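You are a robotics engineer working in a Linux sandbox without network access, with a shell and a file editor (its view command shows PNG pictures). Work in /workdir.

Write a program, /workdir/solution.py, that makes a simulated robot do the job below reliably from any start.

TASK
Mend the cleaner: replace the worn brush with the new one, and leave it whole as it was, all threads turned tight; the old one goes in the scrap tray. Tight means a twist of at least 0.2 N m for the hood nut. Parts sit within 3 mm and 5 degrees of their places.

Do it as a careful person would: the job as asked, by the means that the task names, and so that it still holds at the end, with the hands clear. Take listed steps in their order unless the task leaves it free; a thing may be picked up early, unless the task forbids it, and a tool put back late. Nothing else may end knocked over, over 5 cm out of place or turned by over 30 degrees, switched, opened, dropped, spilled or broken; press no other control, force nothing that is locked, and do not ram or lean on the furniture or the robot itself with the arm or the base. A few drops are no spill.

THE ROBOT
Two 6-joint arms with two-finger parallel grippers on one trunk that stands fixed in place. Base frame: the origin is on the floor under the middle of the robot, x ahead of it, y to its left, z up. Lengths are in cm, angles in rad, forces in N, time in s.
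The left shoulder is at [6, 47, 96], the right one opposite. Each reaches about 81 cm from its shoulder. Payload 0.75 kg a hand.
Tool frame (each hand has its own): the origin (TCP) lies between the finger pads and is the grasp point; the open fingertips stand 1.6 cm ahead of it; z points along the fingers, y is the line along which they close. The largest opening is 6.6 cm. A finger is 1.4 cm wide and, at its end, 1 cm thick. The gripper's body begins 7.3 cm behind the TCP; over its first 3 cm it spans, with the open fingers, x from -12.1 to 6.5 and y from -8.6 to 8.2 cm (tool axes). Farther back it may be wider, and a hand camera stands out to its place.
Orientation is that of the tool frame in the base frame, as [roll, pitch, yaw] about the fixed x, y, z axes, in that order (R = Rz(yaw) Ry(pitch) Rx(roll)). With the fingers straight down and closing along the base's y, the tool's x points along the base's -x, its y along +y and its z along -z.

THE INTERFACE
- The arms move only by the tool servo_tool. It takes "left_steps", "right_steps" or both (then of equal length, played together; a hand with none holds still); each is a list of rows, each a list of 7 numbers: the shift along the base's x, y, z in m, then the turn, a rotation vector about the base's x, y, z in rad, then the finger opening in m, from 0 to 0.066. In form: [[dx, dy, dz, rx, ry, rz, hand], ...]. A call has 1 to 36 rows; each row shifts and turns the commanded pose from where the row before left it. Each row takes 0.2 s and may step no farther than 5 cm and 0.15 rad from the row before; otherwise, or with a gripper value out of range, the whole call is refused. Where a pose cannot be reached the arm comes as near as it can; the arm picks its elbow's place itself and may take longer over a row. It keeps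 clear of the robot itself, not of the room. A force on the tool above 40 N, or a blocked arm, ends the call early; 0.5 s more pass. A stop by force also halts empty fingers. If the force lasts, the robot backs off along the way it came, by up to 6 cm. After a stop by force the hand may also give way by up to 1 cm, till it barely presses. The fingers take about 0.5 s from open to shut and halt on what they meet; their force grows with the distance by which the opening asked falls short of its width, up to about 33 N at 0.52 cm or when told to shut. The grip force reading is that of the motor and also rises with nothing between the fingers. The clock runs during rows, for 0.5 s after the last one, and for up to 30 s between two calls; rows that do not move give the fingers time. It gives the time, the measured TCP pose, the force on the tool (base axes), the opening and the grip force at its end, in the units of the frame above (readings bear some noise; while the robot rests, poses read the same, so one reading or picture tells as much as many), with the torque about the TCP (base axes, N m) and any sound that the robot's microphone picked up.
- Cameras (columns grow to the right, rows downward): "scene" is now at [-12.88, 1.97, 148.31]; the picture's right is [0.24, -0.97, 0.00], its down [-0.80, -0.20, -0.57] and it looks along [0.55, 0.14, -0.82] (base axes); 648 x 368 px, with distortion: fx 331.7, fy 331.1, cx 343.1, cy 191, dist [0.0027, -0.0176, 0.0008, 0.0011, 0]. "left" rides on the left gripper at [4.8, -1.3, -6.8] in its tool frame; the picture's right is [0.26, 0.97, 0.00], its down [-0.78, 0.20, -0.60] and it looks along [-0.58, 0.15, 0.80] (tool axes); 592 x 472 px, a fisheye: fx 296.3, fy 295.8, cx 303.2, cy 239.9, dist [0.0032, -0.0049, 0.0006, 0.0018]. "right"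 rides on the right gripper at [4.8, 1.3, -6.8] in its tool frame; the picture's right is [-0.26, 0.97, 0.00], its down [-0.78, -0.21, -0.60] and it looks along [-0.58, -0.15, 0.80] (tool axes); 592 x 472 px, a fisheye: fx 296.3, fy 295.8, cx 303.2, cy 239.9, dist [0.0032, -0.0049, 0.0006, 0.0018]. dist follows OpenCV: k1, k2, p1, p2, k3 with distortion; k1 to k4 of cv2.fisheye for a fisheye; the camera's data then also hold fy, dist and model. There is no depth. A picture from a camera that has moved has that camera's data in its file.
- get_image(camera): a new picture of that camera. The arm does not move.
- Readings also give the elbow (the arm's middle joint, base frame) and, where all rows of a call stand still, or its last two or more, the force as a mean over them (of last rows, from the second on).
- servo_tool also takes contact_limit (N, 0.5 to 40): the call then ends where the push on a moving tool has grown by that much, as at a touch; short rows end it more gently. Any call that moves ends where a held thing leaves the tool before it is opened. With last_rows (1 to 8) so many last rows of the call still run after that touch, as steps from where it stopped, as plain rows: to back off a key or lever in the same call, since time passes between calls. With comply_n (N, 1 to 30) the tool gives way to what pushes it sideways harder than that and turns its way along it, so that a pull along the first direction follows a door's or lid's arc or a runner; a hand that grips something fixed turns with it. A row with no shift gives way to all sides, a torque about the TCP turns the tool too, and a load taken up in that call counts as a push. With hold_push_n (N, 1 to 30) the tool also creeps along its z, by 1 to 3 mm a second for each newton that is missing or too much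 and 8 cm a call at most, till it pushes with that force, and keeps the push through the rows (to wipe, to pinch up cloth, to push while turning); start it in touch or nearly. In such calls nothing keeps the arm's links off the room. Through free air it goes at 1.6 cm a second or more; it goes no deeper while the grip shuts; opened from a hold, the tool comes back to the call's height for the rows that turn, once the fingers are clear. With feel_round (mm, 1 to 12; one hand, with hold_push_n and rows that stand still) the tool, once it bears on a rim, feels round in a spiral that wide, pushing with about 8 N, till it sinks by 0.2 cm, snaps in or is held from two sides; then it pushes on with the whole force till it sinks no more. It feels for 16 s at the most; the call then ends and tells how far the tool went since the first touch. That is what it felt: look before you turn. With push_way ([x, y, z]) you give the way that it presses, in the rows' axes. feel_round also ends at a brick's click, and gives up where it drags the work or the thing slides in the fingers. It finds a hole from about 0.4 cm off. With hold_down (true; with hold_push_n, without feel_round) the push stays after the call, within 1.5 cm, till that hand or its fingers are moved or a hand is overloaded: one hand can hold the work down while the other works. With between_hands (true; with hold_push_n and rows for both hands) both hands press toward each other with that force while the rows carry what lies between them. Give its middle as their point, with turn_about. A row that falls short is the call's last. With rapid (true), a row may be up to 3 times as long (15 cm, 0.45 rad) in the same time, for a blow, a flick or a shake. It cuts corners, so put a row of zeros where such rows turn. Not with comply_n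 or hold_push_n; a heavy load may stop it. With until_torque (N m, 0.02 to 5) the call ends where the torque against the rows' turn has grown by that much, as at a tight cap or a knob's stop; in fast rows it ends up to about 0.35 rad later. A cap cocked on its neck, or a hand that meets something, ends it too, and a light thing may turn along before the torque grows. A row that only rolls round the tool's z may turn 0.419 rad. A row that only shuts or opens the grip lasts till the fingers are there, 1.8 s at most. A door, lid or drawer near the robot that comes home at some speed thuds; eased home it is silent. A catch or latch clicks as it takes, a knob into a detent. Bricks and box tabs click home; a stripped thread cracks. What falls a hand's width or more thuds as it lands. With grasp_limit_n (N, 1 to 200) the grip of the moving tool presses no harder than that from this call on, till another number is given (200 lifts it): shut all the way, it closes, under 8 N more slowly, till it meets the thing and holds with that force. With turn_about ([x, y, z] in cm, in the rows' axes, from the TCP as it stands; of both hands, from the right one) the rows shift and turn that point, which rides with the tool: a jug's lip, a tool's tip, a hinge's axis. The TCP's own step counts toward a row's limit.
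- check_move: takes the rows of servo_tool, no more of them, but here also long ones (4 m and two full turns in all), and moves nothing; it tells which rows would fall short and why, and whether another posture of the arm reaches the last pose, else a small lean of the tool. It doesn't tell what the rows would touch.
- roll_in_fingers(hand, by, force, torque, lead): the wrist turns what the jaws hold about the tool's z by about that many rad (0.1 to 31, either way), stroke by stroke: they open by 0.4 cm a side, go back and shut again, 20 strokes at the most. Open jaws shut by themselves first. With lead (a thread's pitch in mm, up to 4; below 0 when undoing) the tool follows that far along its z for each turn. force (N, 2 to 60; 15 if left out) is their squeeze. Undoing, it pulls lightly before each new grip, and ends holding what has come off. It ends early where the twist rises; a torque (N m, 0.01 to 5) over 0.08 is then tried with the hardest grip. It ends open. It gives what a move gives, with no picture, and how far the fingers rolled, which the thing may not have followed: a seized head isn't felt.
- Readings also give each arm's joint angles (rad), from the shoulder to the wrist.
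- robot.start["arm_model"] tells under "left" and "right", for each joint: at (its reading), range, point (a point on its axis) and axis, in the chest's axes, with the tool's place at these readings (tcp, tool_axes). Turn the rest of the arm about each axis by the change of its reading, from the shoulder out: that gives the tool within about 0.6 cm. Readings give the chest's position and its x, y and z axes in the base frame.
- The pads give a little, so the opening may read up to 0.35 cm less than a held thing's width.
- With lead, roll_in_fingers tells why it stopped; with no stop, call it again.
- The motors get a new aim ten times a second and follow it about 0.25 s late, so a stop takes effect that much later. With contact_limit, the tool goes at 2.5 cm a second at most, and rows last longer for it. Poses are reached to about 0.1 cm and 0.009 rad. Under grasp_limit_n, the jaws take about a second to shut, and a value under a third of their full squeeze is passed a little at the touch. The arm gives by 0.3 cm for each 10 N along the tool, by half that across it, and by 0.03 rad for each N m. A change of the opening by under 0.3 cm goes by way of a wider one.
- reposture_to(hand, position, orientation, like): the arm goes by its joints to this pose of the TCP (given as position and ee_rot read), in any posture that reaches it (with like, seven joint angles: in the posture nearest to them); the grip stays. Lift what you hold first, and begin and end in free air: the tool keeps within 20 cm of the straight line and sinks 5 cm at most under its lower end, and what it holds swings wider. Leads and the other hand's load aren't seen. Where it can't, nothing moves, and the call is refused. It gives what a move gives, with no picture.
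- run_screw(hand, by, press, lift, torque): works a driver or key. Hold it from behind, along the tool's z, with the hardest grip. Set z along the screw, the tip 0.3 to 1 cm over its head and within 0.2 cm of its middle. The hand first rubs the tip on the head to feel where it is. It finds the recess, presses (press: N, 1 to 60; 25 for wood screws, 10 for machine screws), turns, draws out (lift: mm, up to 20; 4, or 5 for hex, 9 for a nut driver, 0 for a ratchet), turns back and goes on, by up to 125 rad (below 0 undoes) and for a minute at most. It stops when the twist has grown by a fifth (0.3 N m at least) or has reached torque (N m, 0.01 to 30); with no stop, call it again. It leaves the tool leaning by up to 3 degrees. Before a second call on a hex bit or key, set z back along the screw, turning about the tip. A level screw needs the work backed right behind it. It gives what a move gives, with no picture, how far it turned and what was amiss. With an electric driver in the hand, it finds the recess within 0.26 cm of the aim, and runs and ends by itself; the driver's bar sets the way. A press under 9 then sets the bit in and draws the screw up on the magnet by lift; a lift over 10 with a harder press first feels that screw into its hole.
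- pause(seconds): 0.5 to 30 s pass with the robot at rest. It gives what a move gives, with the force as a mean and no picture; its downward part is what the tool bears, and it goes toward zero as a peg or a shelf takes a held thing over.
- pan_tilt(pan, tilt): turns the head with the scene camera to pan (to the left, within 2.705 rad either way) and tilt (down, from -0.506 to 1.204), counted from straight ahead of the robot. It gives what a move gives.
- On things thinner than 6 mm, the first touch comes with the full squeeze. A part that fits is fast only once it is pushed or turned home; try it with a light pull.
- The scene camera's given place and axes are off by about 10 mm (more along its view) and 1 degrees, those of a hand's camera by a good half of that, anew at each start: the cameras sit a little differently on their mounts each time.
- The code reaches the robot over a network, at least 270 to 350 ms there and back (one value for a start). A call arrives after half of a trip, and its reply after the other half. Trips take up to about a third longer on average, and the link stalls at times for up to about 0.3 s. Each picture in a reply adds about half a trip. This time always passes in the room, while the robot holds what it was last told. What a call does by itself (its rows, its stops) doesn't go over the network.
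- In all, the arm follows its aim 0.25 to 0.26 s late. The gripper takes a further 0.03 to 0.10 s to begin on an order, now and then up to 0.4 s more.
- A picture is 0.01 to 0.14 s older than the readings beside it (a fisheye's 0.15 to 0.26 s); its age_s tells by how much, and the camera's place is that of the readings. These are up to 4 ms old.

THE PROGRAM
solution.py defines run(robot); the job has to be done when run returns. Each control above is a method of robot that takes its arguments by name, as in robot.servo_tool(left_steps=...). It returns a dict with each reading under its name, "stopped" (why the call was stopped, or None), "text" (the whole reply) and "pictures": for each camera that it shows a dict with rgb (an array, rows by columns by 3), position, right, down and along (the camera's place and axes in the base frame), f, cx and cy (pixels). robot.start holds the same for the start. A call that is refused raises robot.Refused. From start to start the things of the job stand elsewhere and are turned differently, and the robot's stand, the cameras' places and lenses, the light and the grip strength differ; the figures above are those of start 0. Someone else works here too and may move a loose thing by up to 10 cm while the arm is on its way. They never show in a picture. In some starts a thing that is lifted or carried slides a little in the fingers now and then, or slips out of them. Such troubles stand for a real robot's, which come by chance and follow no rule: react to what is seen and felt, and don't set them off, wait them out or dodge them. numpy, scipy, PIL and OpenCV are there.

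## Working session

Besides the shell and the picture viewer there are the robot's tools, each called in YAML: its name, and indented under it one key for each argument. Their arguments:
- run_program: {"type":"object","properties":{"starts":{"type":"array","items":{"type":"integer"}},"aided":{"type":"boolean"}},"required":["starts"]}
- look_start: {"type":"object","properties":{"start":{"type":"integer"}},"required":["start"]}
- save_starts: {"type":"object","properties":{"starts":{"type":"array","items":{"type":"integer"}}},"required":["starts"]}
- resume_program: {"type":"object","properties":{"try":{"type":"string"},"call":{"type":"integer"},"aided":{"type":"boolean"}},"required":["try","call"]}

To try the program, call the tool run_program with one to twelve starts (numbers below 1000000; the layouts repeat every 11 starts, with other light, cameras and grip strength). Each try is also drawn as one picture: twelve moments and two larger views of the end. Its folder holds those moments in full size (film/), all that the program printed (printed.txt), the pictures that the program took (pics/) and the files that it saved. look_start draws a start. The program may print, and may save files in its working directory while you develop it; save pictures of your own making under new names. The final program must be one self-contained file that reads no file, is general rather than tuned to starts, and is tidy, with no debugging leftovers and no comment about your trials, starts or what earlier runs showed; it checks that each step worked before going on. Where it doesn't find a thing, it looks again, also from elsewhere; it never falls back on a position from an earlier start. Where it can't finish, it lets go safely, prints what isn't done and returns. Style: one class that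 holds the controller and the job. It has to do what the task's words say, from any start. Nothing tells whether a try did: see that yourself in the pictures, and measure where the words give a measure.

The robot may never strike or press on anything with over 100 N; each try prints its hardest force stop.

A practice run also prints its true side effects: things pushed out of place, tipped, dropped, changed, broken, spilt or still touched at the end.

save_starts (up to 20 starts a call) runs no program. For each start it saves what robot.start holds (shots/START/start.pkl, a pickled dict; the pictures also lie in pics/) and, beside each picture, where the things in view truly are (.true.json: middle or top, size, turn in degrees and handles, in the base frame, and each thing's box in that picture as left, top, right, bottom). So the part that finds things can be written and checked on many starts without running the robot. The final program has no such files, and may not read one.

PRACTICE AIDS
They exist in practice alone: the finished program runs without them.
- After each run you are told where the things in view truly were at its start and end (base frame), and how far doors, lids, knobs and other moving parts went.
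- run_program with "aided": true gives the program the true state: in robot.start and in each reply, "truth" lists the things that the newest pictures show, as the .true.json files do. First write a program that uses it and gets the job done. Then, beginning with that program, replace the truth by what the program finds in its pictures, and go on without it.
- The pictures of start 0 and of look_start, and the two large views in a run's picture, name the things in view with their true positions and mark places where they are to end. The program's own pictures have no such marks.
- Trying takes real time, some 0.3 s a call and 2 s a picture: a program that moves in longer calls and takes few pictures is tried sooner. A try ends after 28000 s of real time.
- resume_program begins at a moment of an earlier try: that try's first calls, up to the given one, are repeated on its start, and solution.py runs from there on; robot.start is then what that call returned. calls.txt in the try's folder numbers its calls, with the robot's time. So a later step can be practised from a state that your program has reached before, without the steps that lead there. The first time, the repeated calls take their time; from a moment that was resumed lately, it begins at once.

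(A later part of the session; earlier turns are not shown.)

```bash
cd /workdir; sed -n 420,800p dev/body.py
```

```text
    def fit(self, picture, camera_spread, things, first_reach, prior=None):
        """Fits the camera's pose and those of the things to their edges, sought within first_reach pixels.

        Returns the camera's spread and the match: the share of the edges found, for the direction in which it is least.
        """
        priors = [picture["pose"] if prior is None else prior] + [thing.prior for thing in things]
        firmness = block_diag(*map(inv, [camera_spread] + [thing.spread for thing in things]))
        for reach in [*np.geomspace(first_reach, 2, 3 + int(first_reach / 3)).round(), 2]:
            poses = [picture["pose"]] + [thing.pose for thing in things]
            normal, pull = firmness.copy(), firmness @ np.concatenate([*map(between, poses, priors)])
            screens, eye = self.screens(picture), picture["pose"][:3, 3]
            shown, found = 2.0 * np.eye(2), np.eye(2)
            for index, thing in enumerate(things, 1):
                pose = self.world_pose(thing, picture)
                points, tangents, outward = self.visible_edges(picture, thing, pose, screens)
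                if not len(points):
                    continue
                view = inv(picture["pose"]) @ pose
                offset, weight, scale = match_edges(
                    picture, apply(view, points), tangents @ view[:3, :3].T, outward @ view[:3, :3].T, reach)
                hits = outward[(weight > 0.25) & (np.abs(offset) < 1.3), :2]
                shown, found = shown + outward[:, :2].T @ outward[:, :2], found + hits.T @ hits
                rows = np.zeros((len(points), len(pull)))
                push = outward @ thing.pose[:3, :3].T
                rows[:, 6 * index:6 * index + 6] = np.c_[push, np.cross(points @ thing.pose[:3, :3].T, push)]
                if thing is not self.held:
                    rows[:, :6] = -np.c_[push, np.cross(apply(pose, points) - eye, push)]
                rows *= scale[:, None]
                weight = weight / (1 + (offset / max(0.6, reach / 3)) ** 2) / max(1.0, reach / 3) ** 2
                normal += rows.T @ (rows * weight[:, None])
                pull += rows.T @ (weight * offset)
            covariance = inv(normal)
            twists = (covariance @ pull).reshape(-1, 6)
            picture["pose"] = moved(picture["pose"], twists[0])
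            for thing, twist in zip(things, twists[1:]):
                thing.pose = moved(thing.pose, twist)
        return covariance[:6, :6], eigh(found, shown)[0][0]

    def fit_cleaner(self, picture, camera_spread, first_reach, prior=None, shifts=((0, 0, 0),)):
        """Fits the camera to the cleaner and the parts on it, from the best of some shifted starts."""
        marks = [thing for thing in self.things if thing.place in ("fixed", "cleaner")]
        start, fits = picture["pose"], []
        for shift in shifts:
            picture["pose"] = frame(shift) @ start
            for thing in marks:
                thing.pose = thing.prior
            after, match = self.fit(picture, camera_spread, marks, first_reach, prior)
            fits.append((match, after, picture["pose"], [thing.pose for thing in marks]))
            if match > CLOSE_MATCH:
                break
        picture["match"], after, picture["pose"], poses = max(fits, key=lambda fit: fit[0])
        for thing, pose in zip(marks, poses):
            thing.pose = pose
        return after

    @staticmethod
    def visible_edges(picture, thing, pose, screens):
        """Points, tangents and outward directions, in the thing's axes, of those of its edges that the picture shows."""
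        eye = picture["pose"][:3, 3]
        parts = [outline(piece, apply(inv(pose), eye)) for piece in thing.pieces]
        points, tangents, outward, seen, _ = map(np.concatenate, zip(*parts))
        owners = np.repeat([id(piece) for piece in thing.pieces], [len(part[0]) for part in parts])
        world = apply(pose, points)
        seen &= in_picture(picture, project(picture, apply(inv(picture["pose"]), world)))
        if thing.kind in ("base", "hood"):
            seen &= points[:, 2] > 0.6
        for owner, piece, place, margin in screens:
            check = seen & ((owner is not thing) | (owners != id(piece)))
            if owner and owner is not thing and owner.place == "hand":
                margin = HELD_MARGIN
            seen[check] = ~screened(piece, apply(inv(place), eye), apply(inv(place), world[check]), margin)
        return points[seen], tangents[seen], outward[seen]

    def calibrate_camera(self):
        """Finds how the camera sits on the hand from the outlines of the fingers at several openings."""
        views, fits = [], []
        for opening in (5.0, 3.5, 2.0, OPEN):
            self.set_fingers(opening)
            edges = []
            for side, (index, (start, end, outward, count)) in product((-1, 1), enumerate(FINGER_EDGES)):
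                if side > 0 or index == 2 or opening > (6.0, 3.4)[index]:
                    points = np.linspace(start, end, count) + [0, opening / 2, 0]
                    edges.append(np.c_[points, np.tile([*unit(points[1] - points[0]), *outward], (count, 1))]
                                 * np.tile([1, side, 1], 3))
            views.append((self.take_picture(), *np.split(np.vstack(edges), 3, axis=1)))
        for shift in sorted(grid(0, (2, 2, 2), 1), key=norm):
            fits.append(self.fit_mount(views, frame(shift) @ self.mount))
            if fits[-1][0] > CLOSE_MATCH:
                break
        match, mount = max(fits, key=lambda fit: fit[0])
        if match < GOOD_MATCH:
            raise RuntimeError("the fingers weren't made out in the hand's camera")
        self.mount = mount

    def fit_mount(self, views, mount):
        """Fits the camera's pose on the hand to the fingers' edges. Returns the share of them found, and the pose."""
        prior = inv(spread(0.8, 0.8, 0.8, 0.02, 0.02, 0.02))
        for reach in (35, 25, 15, 8, 5, 3, 2, 2):
            normal, pull, found = prior.copy(), prior @ between(mount, self.mount), []
            for picture, points, tangents, outward in views:
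                rays, turn = points - mount[:3, 3], mount[:3, :3]
                across = unit(np.cross(tangents, rays))
                across *= np.sign(np.sum(across * outward, 1))[:, None]
                offset, weight, scale = match_edges(picture, rays @ turn, tangents @ turn, across @ turn, reach, True)
                found.append((weight > 0.25) & (np.abs(offset) < 1))
                rows = -np.c_[across, np.cross(rays, across)] * scale[:, None]
                weight = weight / (1 + (offset / max(0.5, reach / 3)) ** 2) / max(0.7, reach / 3) ** 2
                normal += rows.T @ (rows * weight[:, None])
                pull += rows.T @ (weight * offset)
            mount = moved(mount, np.linalg.solve(normal, pull))
        return np.concatenate(found).mean(), mount

    def look(self, reach=7, picture=None):
        """Measures the cleaner and the held part in a new picture, and corrects the arm's model by it.

        The model is a Kalman filter over the joints' offsets, the robot's stand and the hand's seat on the wrist.
        """
        picture = picture or self.take_picture()
        self.doubt[:6, :6] += spread(*(0.0005 + 0.004 * np.abs(self.joints - self.last_seen_from)))
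        self.last_seen_from = self.joints
        hand, jacobian = self.kinematics(self.joints, self.mount[:3, 3])
        expected, axes = hand @ self.mount, hand[:3, :3].T
        effects = np.c_[jacobian, np.eye(6)[:, :3], np.r_[np.cross(UP, expected[:3, 3]), UP],
                        np.c_[axes, 0 * axes].T, np.c_[np.cross(axes, expected[:3, 3] - hand[:3, 3]), axes].T]
        before = effects @ self.doubt @ effects.T + spread(*[0.03] * 3, *[0.0012] * 3)
        after = self.fit_cleaner(picture, before, reach, expected)
        if picture["match"] < FAIR_MATCH:
            picture["pose"] = expected
            after = self.fit_cleaner(picture, before, 2 * reach)
        if picture["match"] < FAIR_MATCH:
            picture["pose"] = expected
        else:
            gain = self.doubt @ effects.T @ inv(before)
            change = gain @ between(expected, picture["pose"])
            self.doubt -= gain @ (before - after) @ gain.T
            self.offsets += change[:6]
            self.stand = upright(*change[6:10]) @ self.stand
            self.flange = self.flange @ frame(change[10:13], change[13:])
        if self.held:
            self.measure_held(picture)
        return picture

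    def measure_held(self, picture):
        """Fits the held part's pose in the fingers, also where it has slid."""
        thing, start, fits = self.held, self.held.pose, []
        for along, deeper in product((0, -0.5, 0.5), (0, 0.4, 0.8)):
            thing.pose = frame((along, 0, deeper)) @ start
            fits.append((self.fit(picture, PLAY["fixed"], [thing], 10)[1], thing.pose))
            if fits[-1][0] > GOOD_MATCH:
                break
        thing.match, pose = max(fits, key=lambda fit: fit[0])
        thing.pose = pose if thing.match > FAIR_MATCH else start

    # ---- Finding

    def find_cleaner(self):
        """Finds the cleaner from the head, then closely from the hand. Failing that, tries from other places."""
        pan, tilt = self.robot.start["head pan, tilt"]
        for turn in (0.0, 0.15, -0.15, 0.5, -0.5, 0.9, -0.9):
            if turn:
                self.stand_by("left")
                self.robot.pan_tilt(pan=pan + turn, tilt=tilt)
            if self.sight_cleaner_from_head() and self.sight_cleaner_from_hand(np.clip(4 * turn, -1, 1)):
                return
        raise RuntimeError("the cleaner wasn't found")

    def sight_cleaner_from_head(self):
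        """Tries the largest red patches for the guard, and sets the cleaner's axes by the one whose edges fit."""
        self.reset_model(np.eye(4))
        picture = self.take_picture("scene")
        given = picture["pose"]
        red = self.colours(picture, *self.things)["red"]
        _, _, stats, middles = cv2.connectedComponentsWithStats((red > 0.5).astype(np.uint8))
        for u, v in middles[1:][np.argsort(-stats[1:, cv2.CC_STAT_AREA])[:4]]:
            picture["pose"] = given
            ray = np.array([(u - picture["cx"]) / picture["f"], (v - picture["cy"]) / picture["fy"], 1])
            centres = apply(given, np.arange(60, 130, 3)[:, None] * ray)[:, None] + grid(-0.4 * UP, (0.8, 0.8, 0), 0.4)
            score, pose = self.search(picture, red, self.guard.pieces[0], centres.reshape(-1, 3),
                                      [upright(yaw=yaw) for yaw in np.arange(0, np.pi, 0.1)])
            if score < 0.4:
                continue
            if apply(inv(pose), self.pivots[1])[1] < 0:
                pose = pose @ upright(yaw=np.pi)
            picture["pose"] = self.guard.home @ inv(pose) @ given
            self.fit_cleaner(picture, spread(20, 20, 20, 1e-4, 1e-4, 0.2), 6, shifts=np.outer((0, -1.5, 1.5), (1, 0, 0)))
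            if picture["match"] > FAIR_MATCH:
                self.reset_model(picture["pose"] @ inv(given))
                return True
        return False

    def sight_cleaner_from_hand(self, turn):
        """Corrects the cleaner's axes by the guard, then calibrates the arm's model on several views of the cleaner."""
        self.swing(upright(-5, 3, CLEANER_TOP + 10, turn) @ DOWN)
        picture = self.take_picture()
        centres = grid(self.guard.home[:3, 3], (7, 7, 0), 0.5)[:, None] + grid(0, (0, 0, 6), 1)
        score, pose = self.search(picture, self.colours(picture, *self.things)["red"], self.guard.pieces[0],
                                  centres.reshape(-1, 3), [upright(yaw=yaw) for yaw in np.linspace(-0.24, 0.24, 9)])
        if score < 0.3:
            return False
        picture["pose"] = self.guard.home @ inv(pose) @ picture["pose"]
        ray = unit(self.guard.home[:3, 3] - picture["pose"][:3, 3])
        shifts = [depth * ray + (x, 0, 0) for depth, x in product((1.5, 0, 3, -1.5), sorted(np.linspace(-3, 3, 11), key=abs))]
        self.fit_cleaner(picture, spread(3, 3, 3, 0.06, 0.06, 0.06), 14, shifts=shifts)
        if picture["match"] < GOOD_MATCH:
            return False
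        seen = picture["pose"] @ inv(self.mount)
        self.stand = frame(seen[:3, 3] - self.hand[:3, 3]) @ self.stand
        shifts = self.kinematics(self.joints)[1][:3]
        self.doubt[:6, :6] = inv(inv(self.doubt[:6, :6]) + shifts.T @ shifts / TIP_ERROR ** 2)
        self.look(picture=picture)
        for x, y, z, yaw in ((-3, -1, 6, 1.2), (3, -1, 5, 2.2), (-3, 4, 4, -0.8)):
            self.swing(upright(x, y, CLEANER_TOP + z, yaw) @ DOWN)
            picture = self.look(reach=10)
            if picture["match"] < GOOD_MATCH:
                self.glide(frame(UP * 5) @ self.hand)
                return False
        return True

    def scene_view(self):
        """A picture from the head with the arm out of the way. The head's pose is fitted to the cleaner anew."""
        self.travel(ASIDE)
        picture = self.take_picture("scene")
        self.fit_cleaner(picture, spread(1.2, 1.2, 1.2, 0.015, 0.015, 0.015), 3, self.stand @ self.given_pose(picture))
        if picture["match"] > FAIR_MATCH:
            self.head = picture["pose"] @ inv(self.given_pose(picture))
        picture["pose"] = self.head @ self.given_pose(picture)
        return picture

    def map_bench(self, picture):
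        """Notes where a picture from the head shows the bench bare. Returns where it shows something unknown."""
        bare = self.seen_at(picture, self.colours(picture)["bench"], BENCH)
        self.free = np.where(np.isnan(bare), self.free, bare > 0.5)
        return np.isfinite(bare) & ~self.free

    def try_at(self, thing, place, pose, picture):
        """Supposes a thing at a pose, fits it to a picture from there and tells the match."""
        self.note(thing, place, pose)
        thing.match = self.fit(picture, PLAY["fixed"], [thing], 7 if picture["model"] == "fisheye" else 3)[1]
        return thing.match

    def sweeps(self, thing, picture):
        """Where to seek a loose thing, the plainest first: a place, the image to search, centres and attitudes."""
        place, known = thing.place, thing.pose
        colour = self.colours(picture, thing)[thing.colour]
        if place in LOOSE:
            yaws = [0] if thing.round else np.linspace(-0.4, 0.4, 9)
            yield (place, colour, grid(known[:3, 3], (2.4, 2.4, 0), 0.3),
                   [upright(yaw=yaw) @ frame(-known[:3, 3]) @ known for yaw in yaws])
        bench, base = grid(0, (32, 24, 0), 0.4), corners_of(self.base).max(0)
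        bench = bench[np.any(np.abs(bench[:, :2]) > base[:2] + [-1.5, 0.8], 1) & ~self.foreign[KDTree(BENCH).query(bench)[1]]]
        yield "bench", colour, bench, attitudes_of(thing, 0, yaw_of(known))
        if thing.fallen:
            under = [other for other in self.things if other.place in ("fixed", "cleaner") and not other.round]
            colours = self.colours(picture, thing, *under)["any"]
            for tilt in thing.tilts:
                attitudes = attitudes_of(thing, tilt, yaw_of(known))
                for height in (thing.seat, thing.entry):
                    yield "astray", colours, grid(height * UP, (8 if thing.round else 3, 4, 0), 0.4), attitudes
                if tilt:
                    yield "astray", colour, bench, attitudes

    def spot(self, thing, picture, far=True):
        """Seeks a loose thing in a picture, in doubt where it was last. Tells whether it is seen."""
        place, known, sweeps = thing.place, thing.pose, list(self.sweeps(thing, picture))
        fits, enough = [], CLOSE_MATCH if thing.fallen else SURE_MATCH
        for sweep in [None] * (place in LOOSE) + sweeps[:None if far else 1]:
            score, pose = self.search(picture, sweep[1], thing.pieces[0], *sweep[2:]) if sweep else (1, known)
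            if score > 0.45:
                match = self.try_at(thing, sweep[0] if sweep else place, pose, picture)
                nearby = place in LOOSE and norm(between(known, thing.pose) * [1, 1, 1, 3, 3, 0]) < 2
                fits.append((match + nearby * (GOOD_MATCH - FAIR_MATCH), thing.place, thing.pose))
                if match > enough:
                    break
        match, *found = max(fits, key=lambda fit: fit[0], default=(0,))
        self.note(thing, *(found if match > GOOD_MATCH else (place, known)))
        return match > GOOD_MATCH

    def find(self, thing):
        """Makes sure of a loose thing's place from right over it. Where it isn't there, looks from elsewhere."""
        if thing.place and self.sight(thing):
            return
        for lookout in ["here", "head", *LOOKOUTS]:
            if lookout in LOOKOUTS:
                self.travel(self.rolled(upright(*lookout[:2], CLEANER_TOP + 8) @ DOWN, lookout[2]))
            picture = self.scene_view() if lookout == "head" else self.look()
            for other in self.things:
                if other.place in LOOSE and other is not thing:
                    self.spot(other, picture, far=False)
            if self.spot(thing, picture) and self.sight(thing):
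                return
        raise RuntimeError(f"the {thing.kind} wasn't found")

    def sight(self, thing):
        """Goes over a loose thing and looks at it, until it is seen where it was thought to be."""
        for _ in range(3):
            before = thing.pose
            self.travel(self.at_safe_height(frame(top_of(thing) + 7 * UP) @ DOWN))
            if not self.spot(thing, self.look()):
                break
            if norm(between(before, thing.pose)[:3]) < 2:
                return True
        self.note(thing, None, thing.pose)
        return False

    # ---- Planning

    def room(self, hand, opening, ignore):
        """The least distance from the hand to the things but one; 0 where it would touch the bench."""
        own = [placed(piece, hand) for piece in HAND + self.fingers(FINGER_BULK, opening)]
        others = [placed(piece, thing.pose) for thing in self.things for piece in thing.pieces
                  if thing.place not in (None, "hand") and thing is not ignore]
        if min(piece["corners"][:, 2].min() for piece in own) < 0.3:
            return 0.0
        return min(gap_between(piece, other) for piece, other in product(own, others))

    def can_take(self, pose):
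        """Whether the arm reaches a pose and the safe one above it, with some of the wrist's roll to spare."""
        postures = (self.solve(self.within_reach(goal), self.joints) for goal in (pose, self.at_safe_height(pose)))
        return all(joints is not None and abs(joints[5]) < ROLL_SPAN + 0.2 for joints in postures)

    def plainest(self, poses, thing, opening, axis=UP):
        """Of some poses of the hand at a thing, the one most along an axis that is in reach and clear of all else.

        None if there is no such pose.
        """
        def awkwardness(pose):
            return (5 * norm(between(pose, self.within_reach(pose))[3:]) + np.arccos(np.clip(-pose[:3, 2] @ axis, -1, 1))
                    + 0.05 * norm(between(DOWN, pose)[3:]))

        cramped = []
        for pose in sorted((pose for pose in poses if -pose[2, 2] > np.cos(MAX_LEAN)), key=awkwardness):
            room = self.room(self.within_reach(pose), opening, thing)
            if room > 0.1 and self.can_take(pose):
                if room > 0.55:
                    return pose
                cramped.append((room, pose))
        return max(cramped, key=lambda option: option[0], default=(0, None))[1]

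    @staticmethod
    def grip_pose(thing, yaw=0.0, lean=0.0):
        """The hand's pose in a thing's axes when it holds it."""
        height = np.interp(abs(lean), np.arange(len(thing.grips)) * np.pi / 4, thing.grips)
        aside = 0.05 if thing.kind == "nut" and abs(lean) < 0.2 else 0.35
        return upright(z=height, yaw=yaw) @ DOWN @ frame(turn=(0, lean, 0)) @ frame((-aside, 0, 0.4 - FINGERTIP))

    @staticmethod
    def turns(thing):
        """The turns about its z that leave a thing's shape as it is."""
        return np.arange(24) * np.pi / 12 if thing.round else (0, np.pi)

    def choose_grip(self, thing, pose):
        """The hand's pose in the axes of a thing at a pose, or None. Takes a tipped part so that it can be set up."""
        steps = (len(thing.grips) - 1) * 8
        grips = [pose @ self.grip_pose(thing, yaw, lean / 10) for yaw, lean in product(self.turns(thing), range(-steps, steps + 1))]
        hand = self.plainest(grips, thing, thing.width + 1.6, UP if thing is self.worn_brush else pose[:3, 2])
        return None if hand is None else inv(pose) @ hand

    def choose_turn(self, places, tilts=(0,)):
        """A pose for the held part at one of some places, turned as suits the hand, and as upright as the grip allows.

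        A part that has to lie is laid with its top towards the arm, from where it can be taken to be set up.
        """
        thing = self.held
        for tilt, place in product(tilts, places):
            poses = [place @ upright(yaw=yaw) @ resting(thing, tilt) for yaw in self.turns(thing)]
            hands = [self.hand_for(pose) for pose in poses if abs(pose[2, 2]) > 0.5 or pose[1, 2] > 0.3]
            hand = self.plainest(hands, thing, thing.width + 1.6)
            if hand is not None:
                return hand @ thing.pose
        raise RuntimeError(f"the hand has no room to put the {thing.kind} down")

    def parking_places(self, thing):
        """Bare places where the hand can put a part down and take it up again, those near the cleaner first."""
        size = corners_of(thing).max(0)[:2]
        others = [(other.pieces[0], other.parking if other.place in ("cleaner", "hand") else other.pose)
                  for other in self.things if other is not thing and other.place]
        boxes = [apply(pose, piece["corners"])[:, :2] for piece, pose in others if pose is not None]
        spots = sorted(product(BENCH[self.free], (0,) if thing.round else (0, -QUARTER)),
                       key=lambda spot: norm(spot[0] - (0, 11, 0)) - 6 * spot[1] + 3 * max(0, 2 - spot[0][1]))
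        for margin, (centre, yaw) in product((2.2, 1.4), spots):
```

```bash
cd /workdir; sed -n 800,1190p dev/body.py
```

```text
        for margin, (centre, yaw) in product((2.2, 1.4), spots):
            half = (size[::-1] if yaw else size) + margin
            if (np.any(np.all(np.abs(BENCH[~self.free] - centre)[:, :2] < half, 1))
                    or any(np.all((box.min(0) < centre[:2] + half) & (box.max(0) > centre[:2] - half)) for box in boxes)):
                continue
            pose = upright(*centre, yaw)
            hand = pose @ self.grip_pose(thing)
            if norm(between(hand, self.within_reach(hand))[3:]) < 0.06 and self.room(hand, thing.width + 1.6, thing) > 0.7:
                yield pose

    def plan_drag(self, thing):
        """The shortest shift over the bare bench that takes a loose thing to where the hand can grip it."""
        others = [placed(piece, other.pose) for other in self.things for piece in other.pieces
                  if other.place and other is not thing]
        for shift in sorted(grid(0, (12, 12, 0), 2), key=norm):
            way = [placed(thing.pieces[0], frame(share * shift) @ thing.pose) for share in (0.25, 0.5, 0.75, 1)]
            if (min(gap_between(piece, other) for piece, other in product(way, others)) > -0.1
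                    and not self.foreign[KDTree(BENCH).query(way[-1]["corners"])[1]].any()):
                grip = self.choose_grip(thing, frame(shift) @ thing.pose)
                if grip is not None and self.room(frame(shift) @ thing.pose @ grip, thing.width + 1.6, thing) > 0.55:
                    return shift + unit(shift)
        raise RuntimeError(f"the hand has no room at the {thing.kind}")

    # ---- Handling

    def hand_for(self, pose):
        return pose @ inv(self.held.pose)

    def close_on(self, thing):
        """Shuts the fingers on a thing and tells how it sits between them."""
        self.set_fingers(0)
        if not self.is_holding(thing):
            raise RuntimeError(f"the fingers missed the {thing.kind}")
        pose = inv(self.hand) @ thing.pose
        pose[1, 3] = 0
        return pose @ upright(yaw=np.arctan2(-pose[1, 0], pose[1, 1])) if thing.round else pose

    def let_go(self, thing, place, pose):
        """Eases the push, opens the fingers and notes where the part now is."""
        self.send([self.joints] * 2)
        self.set_fingers(thing.width + 1.6)
        self.note(thing, place, pose)

    def pick(self, thing):
        """Takes up a part from the cleaner or from where it lies."""
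        self.set_fingers(thing.width + 1.6)
        if thing.place != "cleaner":
            self.find(thing)
        grip = self.choose_grip(thing, thing.pose)
        if grip is None:
            self.drag(thing)
            raise RuntimeError(f"the {thing.kind} had to be drawn into the open")
        depth = top_of(thing)[2] - apply(thing.pose @ grip, FINGERTIP * UP)[2]
        self.travel(frame(UP * (depth + 1.2)) @ thing.pose @ grip)
        picture = self.look()
        if thing.place in LOOSE:
            self.confirm(thing, picture)
        self.settle(frame(UP * (depth + 0.6)) @ thing.pose @ grip, 0.25, 0.4)
        self.settle(thing.pose @ grip, 0.15, 0.2)
        self.note(thing, "hand", self.close_on(thing))
        self.rise()
        self.look()

    def drag(self, thing):
        """Draws a loose thing out of a cramped place, with the shut fingertips on its top."""
        shift = self.plan_drag(thing)
        touch = self.plainest([frame(top_of(thing), yaw * UP) @ DOWN @ frame((-0.4, 0, -FINGERTIP))
                               for yaw in np.arange(24) * np.pi / 12], thing, 0)
        if touch is None or thing.place not in LOOSE or thing.pose[2, 3] > 2:
            raise RuntimeError(f"the hand has no room at the {thing.kind}")
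        self.travel(frame(UP * 2) @ touch)
        self.confirm(thing, self.look())
        self.set_fingers(0)
        self.settle(frame(UP) @ touch, 0.15, 0.4)
        for goal in (-1.5 * UP, shift - 1.5 * UP, shift + 2 * UP):
            self.glide(frame(goal) @ touch, pace=0.5, free=False)
        self.note(thing, thing.place, frame(shift) @ thing.pose)

    def confirm(self, thing, picture):
        """Makes sure that a loose thing is still where it was last seen."""
        before = thing.pose
        if not self.spot(thing, picture) or norm(between(before, thing.pose) * [1, 1, 1, 3, 3, 0]) > 1:
            raise RuntimeError(f"the {thing.kind} has moved")

    def put_down(self, places, support=None):
        """Puts the held part down at one of some places on the bench or on a support."""
        thing = self.held
        pose = self.choose_turn(places, thing.tilts if thing.round else (0,))
        self.travel(frame(UP * 3.5) @ self.hand_for(pose))
        picture = self.look()
        if support:
            self.confirm(support, picture)
        self.glide(frame(UP * -0.4) @ self.hand_for(pose), pace=0.6, free=False)
        self.let_go(thing, "bench", frame(between(pose, self.world_pose(thing))[:3] * [1, 1, 0]) @ pose)
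        self.rise()

    def park(self, thing):
        """Stands the held part where the bench is bare now. A tipped one may have to be laid down and taken anew."""
        for _ in range(TRIES):
            picture = self.take_picture("scene")
            for other in (self.tray, self.new_brush):
                if other.place == "bench":
                    self.spot(other, picture)
            self.map_bench(picture)
            self.put_down(list(islice(self.parking_places(thing), 0, 200, 5)))
            thing.fallen = thing.pose[2, 2] < 0.9
            self.spot(thing, self.look())
            if thing.pose[2, 2] > 0.9:
                return
            self.pick(thing)
        raise RuntimeError(f"the {thing.kind} couldn't be stood up")

    def straighten_grip(self, lean):
        """Parks the held part and takes it anew if the hand leans on it by more than an angle."""
        thing = self.held
        if -thing.pose[2, 2] < np.cos(lean):
            self.park(thing)
            self.pick(thing)

    def scrap(self, thing):
        """Puts the held part in the tray, and looks that it is there."""
        self.find(self.tray)
        self.put_down([self.tray.pose @ frame(0.4 * UP)], self.tray)
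        picture = self.look()
        for loose in (self.tray, thing):
            self.spot(loose, picture)
        if np.abs(apply(inv(self.tray.pose), top_of(thing))[:2]).max() > 3.5:
            raise RuntimeError(f"the {thing.kind} isn't in the tray")

    def misfit(self, pose):
        """How far the held part's holes are from where a pose would have them: aside and in height."""
        thing = self.held
        holes = [(x, 0, STUD_TOP - thing.entry if thing.kind == "hood" else 0) for x in ((0,) if thing.round else (-STUD_X, STUD_X))]
        errors = apply(self.world_pose(thing), holes) - apply(pose, holes)
        return norm(errors[:, :2], axis=1).max(), errors[:, 2].mean()

    def align(self, pose, aside, height):
        """Brings the held part to a pose, by looking and correcting."""
        for _ in range(8):
            self.look()
            errors = self.misfit(pose)
            if errors[0] < aside and abs(errors[1]) < height:
                return
            self.glide(self.hand_for(pose))

    def lower_to(self, pose):
        """Moves the held part straight down to a pose, as far as it goes, and tells how much is left."""
        self.glide(self.hand_for(pose), pace=0.5, free=False)
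        return self.misfit(pose)[1]

    def fit_on(self, thing):
        """Slides the held part down its pins to its seat."""
        self.straighten_grip(0.6)
        home = self.choose_turn([thing.home]) if thing.round else thing.home

        def at(height):
            return frame(UP * (height - thing.seat)) @ home

        self.travel(self.at_safe_height(self.hand_for(home)))
        if thing.kind == "hood":
            self.align(at(STUD_TOP + 1), 0.25, 0.6)
            self.glide(self.hand_for(at(thing.entry + 1.2)), pace=1.0, free=False)
        for _ in range(2 * TRIES):
            self.align(at(thing.entry + 0.5), 0.07, 0.25)
            if self.lower_to(at(thing.entry - 0.9)) < 0.6:
                break
            self.glide(self.hand_for(at(thing.entry + 0.5)), free=False)
        else:
            raise RuntimeError(f"the {thing.kind} didn't go on its pins")
        self.lower_to(at(thing.seat - 0.5))
        self.look()
        if self.misfit(home)[1] > 0.3:
            raise RuntimeError(f"the {thing.kind} didn't go down to its seat")
        self.let_go(thing, "cleaner", thing.home)
        self.rise()

    # ---- Nuts

    def rolled(self, pose, angle):
        """The pose, turned about the tool's z until the wrist's roll is at an angle."""
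        reached = self.within_reach(pose)
        return self.kinematics(np.r_[self.joints_for(reached)[:5], angle])[0]

    def grip_nut(self, nut, angle):
        """Takes hold of a nut on its stud with the wrist's roll at an angle."""
        grip = nut.home @ self.grip_pose(nut)
        if norm(between(self.hand, self.rolled(grip, angle))[:3] * [3, 3, 1]) > 1.5:
            self.set_fingers(nut.width + 1.6)
            self.travel(self.rolled(frame(UP * 2) @ grip, angle))
        else:
            self.glide(frame(UP * 0.4) @ self.hand)
            self.roll(angle)
        self.look()
        self.settle(self.rolled(grip, angle), 0.14, 0.25)
        return self.close_on(nut)

    def comes_off(self, nut, grip):
        """Pulls lightly on the gripped nut. One that follows is then in the hand."""
        start, jacobian = self.kinematics(self.joints)
        pull = PULL * GIVE * jacobian[2]
        self.send(self.joints + np.outer([0, 0.3, 0.7, 1, 1], pull) + np.sign(pull) * self.drive[2])
        if self.hand[2, 3] - start[2, 3] > 0.45 and self.is_holding(nut):
            self.note(nut, "hand", grip)
        return nut is self.held

    @staticmethod
    def advance(nut, angle):
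        """Notes that a nut has gone along its thread by a turn of some angle."""
        nut.home = upright(nut.home[0, 3], 0, np.clip(nut.home[2, 3] + PITCH * angle / (2 * np.pi), nut.seat, nut.seat + THREAD))

    def unscrew(self, nut):
        for _ in range(STROKES):
            grip = self.grip_nut(nut, -ROLL_SPAN)
            if not self.roll(ROLL_SPAN):
                raise RuntimeError(self.reading["stopped"])
            self.advance(nut, 2 * ROLL_SPAN)
            if nut.home[2, 3] > nut.seat + THREAD - PITCH and self.comes_off(nut, grip):
                self.rise()
                self.look()
                return
            self.let_go(nut, "cleaner", nut.home)
        raise RuntimeError("a nut didn't come off")

    def start_thread(self, nut):
        """Sets the held nut on its stud and turns it until a light pull no longer lifts it."""
        self.straighten_grip(0.15)
        self.advance(nut, np.inf)
        for _ in range(TRIES):
            top = nut.home @ upright(yaw=yaw_of(self.rolled(nut.home @ self.grip_pose(nut), ROLL_SPAN) @ nut.pose))
            self.travel(self.at_safe_height(self.hand_for(top)))
            self.align(frame(UP * 0.65) @ top, 0.07, 0.25)
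            self.lower_to(frame(UP * -0.8) @ top)
            grip = nut.pose
            self.note(nut, "cleaner", nut.home)
            self.roll(-ROLL_SPAN, 0.25)
            if not self.comes_off(nut, grip):
                self.advance(nut, -2 * ROLL_SPAN)
                self.let_go(nut, "cleaner", nut.home)
                return
        raise RuntimeError("a nut didn't take its thread")

    def twist(self):
        """The torque (N m) with which the wrist turns the held nut down."""
        return -np.dot(self.reading["left_moment"], self.forward(self.joints)[0][:3, 2])

    def turn_tight(self):
        """Turns the gripped nut on in small steps for as long as it resists. Tells whether it has come tight."""
        twists = [0.0] * 6
        for step in range(12):
            if self.command[5] < -ROLL_SPAN - 0.3 or (step > 3 and max(twists[-3:]) < SEATED_TORQUE):
                return False
            self.roll(self.command[5] - 0.04)
            twists.append(self.twist())
            if np.mean(twists[-2:]) > FULL_TORQUE:
                return True
        return np.mean(twists[-6:]) > TIGHT_TORQUE

    def tighten(self, nut):
        """Runs a nut down its thread, stroke by stroke. Tells whether it has come tight, and not short of its seat."""
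        for _ in range(STROKES):
            self.grip_nut(nut, ROLL_SPAN)
            tight, stride = False, 0.2 if nut.home[2, 3] < nut.seat + 1.2 * PITCH else 2 * np.pi
            while not tight and self.command[5] > -ROLL_SPAN + 0.01:
                free = self.roll(max(self.command[5] - stride, -ROLL_SPAN), 0.2, until_torque=SEATED_TORQUE)
                if not self.is_holding(nut):
                    raise RuntimeError("the fingers slid off a nut")
                tight = (not free or self.twist() > SEATED_TORQUE) and self.turn_tight()
            seated = tight and nut.home[2, 3] < nut.seat + 3 * PITCH
            self.advance(nut, -np.inf if seated else -2 * ROLL_SPAN)
            self.let_go(nut, "cleaner", nut.home)
            if tight:
                self.rise()
                return seated
        return False

    def screw_on(self, nut):
        """Starts a nut and tightens it. One that jams or only spins is taken off and started again."""
        self.bring(nut, self.start_thread)
        if not self.persist(self.tighten, nut):
            raise RuntimeError("a nut didn't come tight on its seat")

    # ---- The job

    def persist(self, step, *arguments):
        """Does a step; after a mishap, begins it again."""
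        for attempt in range(TRIES):
            try:
                if attempt:
                    self.recover()
                return step(*arguments)
            except (RuntimeError, self.robot.Refused) as mishap:
                if attempt == TRIES - 1:
                    raise RuntimeError(mishap) from mishap
                self.mishap(mishap)

    def mishap(self, mishap):
        print(f"Trying again: {mishap}.")

    def recover(self):
        """Frees the hand after a mishap, and takes it up with what it still holds."""
        if self.held and not self.is_holding():
            self.note(self.held, None, self.world_pose(self.held))
        if not self.held:
            self.send([self.joints] * 2)
            self.set_fingers(self.opening or self.reading["left_finger_gap"] + 1.6)
        self.rise()

    def bring(self, thing, action):
        """Takes a part, unless it is in the hand, and does something with it."""
        if thing.kind == "nut" and thing.place == "cleaner":
            self.unscrew(thing)
        elif thing is not self.held:
            self.pick(thing)
        action(thing)

    def prepare(self):
        """Finds the cleaner, the tray and the new brush, and plans where the parts can wait."""
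        for side in ("right", "left"):
            self.stand_by(side)
        self.calibrate_camera()
        self.find_cleaner()
        picture = self.scene_view()
        for thing in (self.tray, self.new_brush):
            if not self.spot(thing, picture):
                self.find(thing)
        self.foreign = self.map_bench(picture)
        for thing in (self.hood, self.guard, self.bridge, *self.nuts):
            thing.parking = next(self.parking_places(thing), None)

    def tell_worn_brush(self):
        """Finds the one of the two uncovered brushes that has lost its golden colour."""
        for x, y, yaw in ((0, 6, -1.6), (0, -1, 1.6), (3, 4, -0.8)):
            self.travel(upright(x, y, CLEANER_TOP + 5, yaw) @ DOWN)
            picture = self.look()
            gold = self.colours(picture, self.base, *self.brushes)["gold"]
            ring = rim(1.1, 2.97, 0, 1, 36)[:, :3]
            shares = [np.nanmean([0, *self.seen_at(picture, gold, apply(brush.home, ring))]) for brush in self.brushes]
            if max(shares) > 0.4 and min(shares) < 0.5 * max(shares):
                self.worn_brush = self.brushes[np.argmin(shares)]
                vars(self.worn_brush).update(PARTS["worn brush"], kind="worn brush")
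                self.new_brush.home = self.worn_brush.home
                return
        raise RuntimeError("the worn brush couldn't be told from the good one")

    def inspect(self):
        """Looks over the finished cleaner, from the head and, in doubt, from the hand."""
        if self.scene_view()["match"] < GOOD_MATCH:
            self.travel(upright(-3, -1, CLEANER_TOP + 6, 1.2) @ DOWN)
            if self.look()["match"] < GOOD_MATCH:
                raise RuntimeError("the cleaner doesn't look whole")

    def withdraw(self):
        """Puts down what the hand still holds, and takes the arm away."""
        if self.held:
            self.park(self.held)
        self.stand_by("left")

    def steps(self):
        covers = (self.guard, self.hood, self.bridge)
        return [("find the cleaner, the new brush and the tray", self.prepare),
                *((f"take off the {part.kind}", self.bring, part, self.park) for part in (*self.nuts, *covers)),
                ("tell the worn brush from the good one", self.tell_worn_brush),
                ("put the worn brush in the tray", lambda: self.bring(self.worn_brush, self.scrap)),
                *((f"fit the {part.kind}", self.bring, part, self.fit_on) for part in (self.new_brush, *covers[::-1])),
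                *(("screw a nut on tight", self.screw_on, nut) for nut in self.nuts),
                ("check the cleaner", self.inspect)]

    def mend(self):
        """Does the job. Where a step fails for good, leaves things safe and tells what isn't done."""
        steps = self.steps()
        try:
            while steps:
                self.persist(*steps[0][1:])
                steps.pop(0)
            print("The cleaner is mended.")
        except RuntimeError as mishap:
            print(f"Stopped: {mishap}. Not done: {'; '.join(step[0] for step in steps)}.")
        try:
            self.persist(self.recover)
            self.persist(self.withdraw)
        except RuntimeError as mishap:
            print(f"The hand isn't clear: {mishap}.")


def run(robot):
    Mender(robot).mend()
```

```bash
cd /workdir; cat dev/dbg.py; cat dev/off.py; cat dev/ed.py; cat dev/sl; cat dev/drops.py
```

```text
import os
os.environ.setdefault('OMP_NUM_THREADS','1')
import sys, json, pickle, time, traceback, functools, warnings
from mender import *
import mender
np.set_printoptions(precision=2, suppress=True, linewidth=220)
CFG=json.load(open('/workdir/dev/cfg.json')) if os.path.exists('/workdir/dev/cfg.json') else {}
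class Proxy:
    def __init__(s,r): s._r=r; s.calls=0; s.start=r.start; s.Refused=r.Refused; s.truth={}; s.on=None
    def __getattr__(s,n):
        f=getattr(s._r,n)
        def g(*a,**k):
            s.calls+=1; out=f(*a,**k)
            if s.on: s.on(n,k,out)
            return out
        return g
def xyz(p): return np.r_[p[:3,3],np.degrees(np.arctan2(p[1,0],p[0,0])),np.degrees(np.arccos(min(1,abs(p[2,2]))))]
def overlay(m,pic,name):
    im=cv2.resize((255*(pic['rgb'][...,::-1]/255.)**0.8).astype(np.uint8),None,fx=1.5,fy=1.5,interpolation=cv2.INTER_CUBIC)
    sc=m.screens(pic)
    for t in m.things:
        if not t.place: continue
        P=m.world_pose(t,pic); pts=m.visible_edges(pic,t,P,sc)[0]
        if not len(pts): continue
        for u in project(pic,apply(inv(pic['pose'])@P,pts)):
            q=(u+.5)*1.5-.5; cv2.circle(im,(int(q[0]*16),int(q[1]*16)),14,{'hand':(255,0,255),'bench':(0,255,255)}.get(t.place,(0,255,0)),-1,cv2.LINE_AA,4)
    cv2.imwrite(name,im,[cv2.IMWRITE_JPEG_QUALITY,80])
class Dbg(Mender):
    depth=0; lastpic=None; step=0
    def __init__(s,robot):
        s.logf=open('log.txt','w'); os.makedirs('ov',exist_ok=True); p=Proxy(robot); p.on=s.on_call; s.seen={}
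        if CFG.get('resume'):
            d=pickle.load(open(CFG['resume'],'rb')); p.calls=d.pop('calls'); p.start=d.pop('start'); s.__dict__.update(d); s.robot=p
            for t in s.things: vars(t).update(PARTS[t.kind])
        else: super().__init__(p)
    def say(s,*a): print(f"[{s.robot.calls:4d} {s.reading['t']:6.1f}]"+'  '*s.depth,*a,file=s.logf,flush=True)
    def on_call(s,n,k,out):
        snd=[l for l in out.get('text','').split('\n') if any(w in l.lower() for w in('sound','thud','click','crack','heard'))]
        if out.get('stopped') or snd: s.say('!!',n,out.get('stopped'),snd)
        if CFG.get('truth'):
            seen={}
            for t in out.get('truth') or []:
                if 'centre' not in t or t['name'] in('leaflet','hold-down bar'): continue
                c=np.array(t['centre'],float); nm=t['name']
                if nm=='brush hood' and not hasattr(s,'W'): s.W=inv(upright(*np.round(c[:2],1),74,np.pi/4))
                if hasattr(s,'W'): seen.setdefault(nm,[]).append((*np.round(apply(s.W,c),2).tolist(),round((t['yaw']+135+180)%360-180,1),t.get('tilt')))
            for nm,v in seen.items():
                if s.seen.get(nm)!=v and 'solar' not in nm and not(s.held and s.held.kind.split()[-1] in nm and not CFG.get('truth')>1): s.say('   TRUE',nm,v)
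                s.seen[nm]=v
    def state(s): return {k:v for k,v in s.__dict__.items() if k not in('robot','logf','lastpic','depth')}
    def ckpt(s):
        d=s.state(); d['calls']=s.robot.calls; d['start']={k:v for k,v in s.robot.start.items() if k!='pictures'}; pickle.dump(d,open(f'ck{s.step:02d}_{s.robot.calls}.pkl','wb')); s.say('== step',s.step)
    def take_picture(s,camera='left'):
        pic=super().take_picture(camera); pic['n']=s.robot.calls
        if CFG.get('pkl',1):
            d=s.state(); d['pic']={k:v for k,v in pic.items() if k not in('tone','rgb')}; d['png']=cv2.imencode('.png',pic['rgb'])[1]
            d['things']=[{k:v for k,v in vars(t).items() if k!='pieces'} for t in s.things]; d['held']=[t is s.held for t in s.things]
            for k in('base','hood','guard','bridge','nuts','brushes','new_brush','tray','worn_brush'): d.pop(k)
            pickle.dump(d,open(f"ov/{pic['n']:04d}.pkl",'wb'))
        return pic
    def look(s,*a,**k):
        h=s.hand; pic=super().look(*a,**k); d=between(h,s.hand)
        s.say('look m=%.2f'%pic['match'],'hand',xyz(s.hand),'corr',d[:3],'%.1fdeg'%np.degrees(norm(d[3:])),*(['held m=%.2f'%s.held.match,s.held.pose[:3,3],np.degrees(between(DOWN,s.held.pose)[3:]) if not s.held.round else np.degrees(s.held.pose[:2,2]),'at',xyz(s.world_pose(s.held))] if s.held else []))
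        overlay(s,pic,f"ov/{pic['n']:04d}.jpg"); return pic
    def spot(s,thing,pic):
        r=super().spot(thing,pic); s.say('spot',thing.kind,r,'m=%.2f'%getattr(thing,'match',0),xyz(thing.pose)); overlay(s,pic,f"ov/{pic['n']:04d}.jpg"); return r
    def try_at(s,thing,place,pose,pic):
        r=super().try_at(thing,place,pose,pic)
        if place!='bench' or r<.75: s.say('try',thing.kind,place,'m=%.2f'%r,xyz(thing.pose))
        return r
    def fit_cleaner(s,pic,*a,**k):
        r=super().fit_cleaner(pic,*a,**k)
        if k or pic['model']!='fisheye': s.say('fitc m=%.2f'%pic['match'],pic['pose'][:3,3]); overlay(s,pic,f"ov/{pic['n']:04d}.jpg")
        return r
    def search(s,*a,**k):
        t=time.process_time(); r=super().search(*a,**k); s.say('search %.2f'%r[0],None if r[1] is None else xyz(r[1]),'%.1fs'%(time.process_time()-t)); return r
    def follow(s,path,free=True):
        try: super().follow(path,free)
        finally:
            G=s.kinematics(path[-1])[0]; s.say('move' if free else 'push',len(path),xyz(G),'err',between(G,s.hand)[:3],'dq',1e3*(s.joints-path[-1]),'F',np.array(s.reading['left_force']),'gap',s.reading['left_finger_gap'])
    def roll(s,angle,*a,**k):
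        r=super().roll(angle,*a,**k); s.say('roll',angle,k,'->%.3f'%s.joints[5],xyz(s.hand),'twist %.2f'%s.twist(),'gap',s.reading['left_finger_gap']); return r
    def set_fingers(s,o,**k):
        super().set_fingers(o,**k); s.say('fingers',o,k,s.reading['left_finger_gap'],s.reading['left_finger_force'],xyz(s.hand))
    def comes_off(s,nut,grip):
        z=s.hand[2,3]; r=super().comes_off(nut,grip); s.say('pull',r,'rise %.2f'%(s.hand[2,3]-z),'F',s.reading['left_force']); return r
    drop_at=None; carried=0
    def note(s,thing,place,pose):
        if place=='hand' and s.held is None and CFG.get('drop'):
            if not hasattr(s,'rng'): s.rng=np.random.default_rng(int(abs(s.robot.start['left_position'][0]*1e4+s.mount[0,3]*1e6))+CFG.get('seed',0))
            p=CFG['drop'].get(thing.kind,CFG['drop'].get('all',0))
            s.drop_at=s.rng.uniform(*CFG.get('span',(1,40))) if s.rng.random()<p and getattr(thing,'dropped_in',None)!=s.step else None; s.carried=0
        super().note(thing,place,pose)
    def send(s,commands,**k):
        if s.held and s.drop_at is not None:
            p=s.forward(s.command)[0][:3,3]
            for i,c in enumerate(commands):
                q=s.forward(c)[0][:3,3]; s.carried+=norm(q-p)*(i>0); p=q
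                if s.carried>s.drop_at and 0<i<len(commands)-3:
                    s.drop_at=None; rows=[]; s.held.dropped_in=s.step
                    for j,s.command in enumerate(commands[max(0,0):i+3]):
                        aim=s.aim_for(s.command); st,s.aim=between(s.aim,aim),aim
                        rows.append([*(st[:3]/100).tolist(),*st[3:].tolist(),min(6.6,s.held.width+.5)/100 if j>=i else 0.])
                    for f in range(0,len(rows),36): s.reading=s.robot.servo_tool(left_steps=rows[f:f+36])
                    s.say('DROP',s.held.kind,'after %.1f'%s.carried,'at',xyz(s.kinematics(commands[i])[0]@s.held.pose)); s.set_fingers(0); return False
        return super().send(commands,**k)
    def mishap(s,e): s.say('MISHAP',e); print('mishap',e)
    def steps(s):
        def wrap(i,f):
            def g(*a):
                if s.began!=i: s.began=s.step=i; s.ckpt()
                return f(*a)
            return g
        s.began=-1
        return [(d,wrap(i,f),*a) for i,(d,f,*a) in enumerate(super().steps())][s.step:CFG.get('until',99)]
    def withdraw(s):
        s.say('== withdraw'); super().withdraw()
def traced(name):
    def g(s,*a,**k):
        s.say('>',name,*[x.kind for x in a if hasattr(x,'kind')]); s.depth+=1
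        try: r=getattr(super(Dbg,s),name)(*a,**k)
        finally: s.depth-=1
        if name=='calibrate_camera': s.say('mount',s.mount[:3,3],cv2.Rodrigues(s.mount[:3,:3])[0].ravel().round(4).tolist())
        if name.startswith('sight'): s.say('stand',r,xyz(inv(s.stand)))
        if name=='plan_parking': s.say('parking',xyz(a[0].parking))
        if name=='tell_worn_brush': s.say('worn',xyz(s.worn_brush.home))
        return r
    setattr(Dbg,name,g)
for n in 'retrace calibrate_camera sight_cleaner_from_head sight_cleaner_from_hand scene_view find plan_parking pick put_down scrap align fit_on unscrew start_thread tell_worn_brush tighten turn_tight'.split():
    if hasattr(Mender,n): traced(n)
def run(robot):
    t=time.time(); m=Dbg(robot)
    try:
        if CFG.get('exp'):
            import importlib; importlib.import_module(CFG['exp']).go(m)
        else: m.mend()
    except Exception as e:
        m.say(traceback.format_exc()); print('FAILED at step',m.step,repr(e))
    print('calls',m.robot.calls,'t',m.reading['t'],'real %.0f'%(time.time()-t),'cpu %.0f'%time.process_time())
import sys,pickle,glob; sys.path.insert(0,'/workdir/dev')
from mender import *
from dbg import overlay,xyz
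def load(f,cls=Mender):
    d=pickle.load(open(f,'rb')); m=cls.__new__(cls); pic=d.pop('pic'); pic['rgb']=cv2.imdecode(d.pop('png'),1); pic['tone']=np.sqrt(pic['rgb'].astype(np.float32)/255+.01)
    th=[SimpleNamespace(**{**t,**PARTS[t['kind']]}) for t in d['things']]; held=[t for t,h in zip(th,d['held']) if h]
    m.__dict__.update(d); m.things=th; m.held=held[0] if held else None
    m.base,m.hood,m.guard,m.bridge=th[:4]; m.nuts=th[4:6]; m.brushes=th[6:8]; m.new_brush,m.tray=th[8:10]
    for t in th:
        if not hasattr(t,'prior'): t.prior=t.pose
    return m,pic
import re
class Ed:
    def __init__(s,f='/workdir/dev/body.py'): s.f=f; s.t=open(f).read()
    def rep(s,a,b):
        assert s.t.count(a)==1,(s.t.count(a),a); s.t=s.t.replace(a,b)
    def meth(s,name,new):
        m=re.search(r'(    @staticmethod\n|    @property\n)?    def %s\(.*?(?=\n    (?:def |@|# ----)|\n\n\ndef |\Z)'%name,s.t,re.S); assert m,name
        s.t=s.t[:m.start()]+(new.strip('\n')+'\n' if new else '')+s.t[m.end()+(0 if new else 1):]
    def save(s): open(s.f,'w').write(s.t)
#!/bin/bash
# sl run from_call to_call
awk -v a=$2 -v b=$3 '{n=substr($0,2,4)+0} /^\[/ && n>=a && n<=b' /workdir/runs/$1/log.txt | grep -v "solar\|^  " | sed 's/dq \[[^]]*\]//; s/  */ /g; s/\[ /[/g' | cut -c1-${4:-200}
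import sys,re
for r in sys.argv[1:]:
    L=open(r+'/log.txt').read().split('\n')
    for i,l in enumerate(L):
        m=re.search(r'MISHAP the (.*) left the fingers',l)
        if not m: continue
        k=m.group(1); d=[x for x in L[max(0,i-4):i] if 'DROP' in x]; step=[x for x in L[:i] if '== step' in x][-1].split()[-1]
        nm={'nut':'hood nut','hood':'brush hood','guard':'splash guard','bridge':'bearing bridge','brush':'new brush'}.get(k,k)
        tr=[];end='FAIL'; mis=[]
        for x in L[i+1:]:
            if 'TRUE '+nm in x and len(tr)<1 and not any('fingers 0' in y for y in mis): tr.append(x.split(nm)[1])
            if 'fingers 0' in x: mis.append(x)
            if 'MISHAP' in x: end+='|'+x.split('MISHAP')[1][5:25]
            if '== step' in x: end=end.replace('FAIL','ok'); break
        print(r[-12:],l[1:5],'step',step,k,re.sub(' +',' ',d[0].split('after')[1]) if d else 'NATURAL','->',*tr,end[:50])
```

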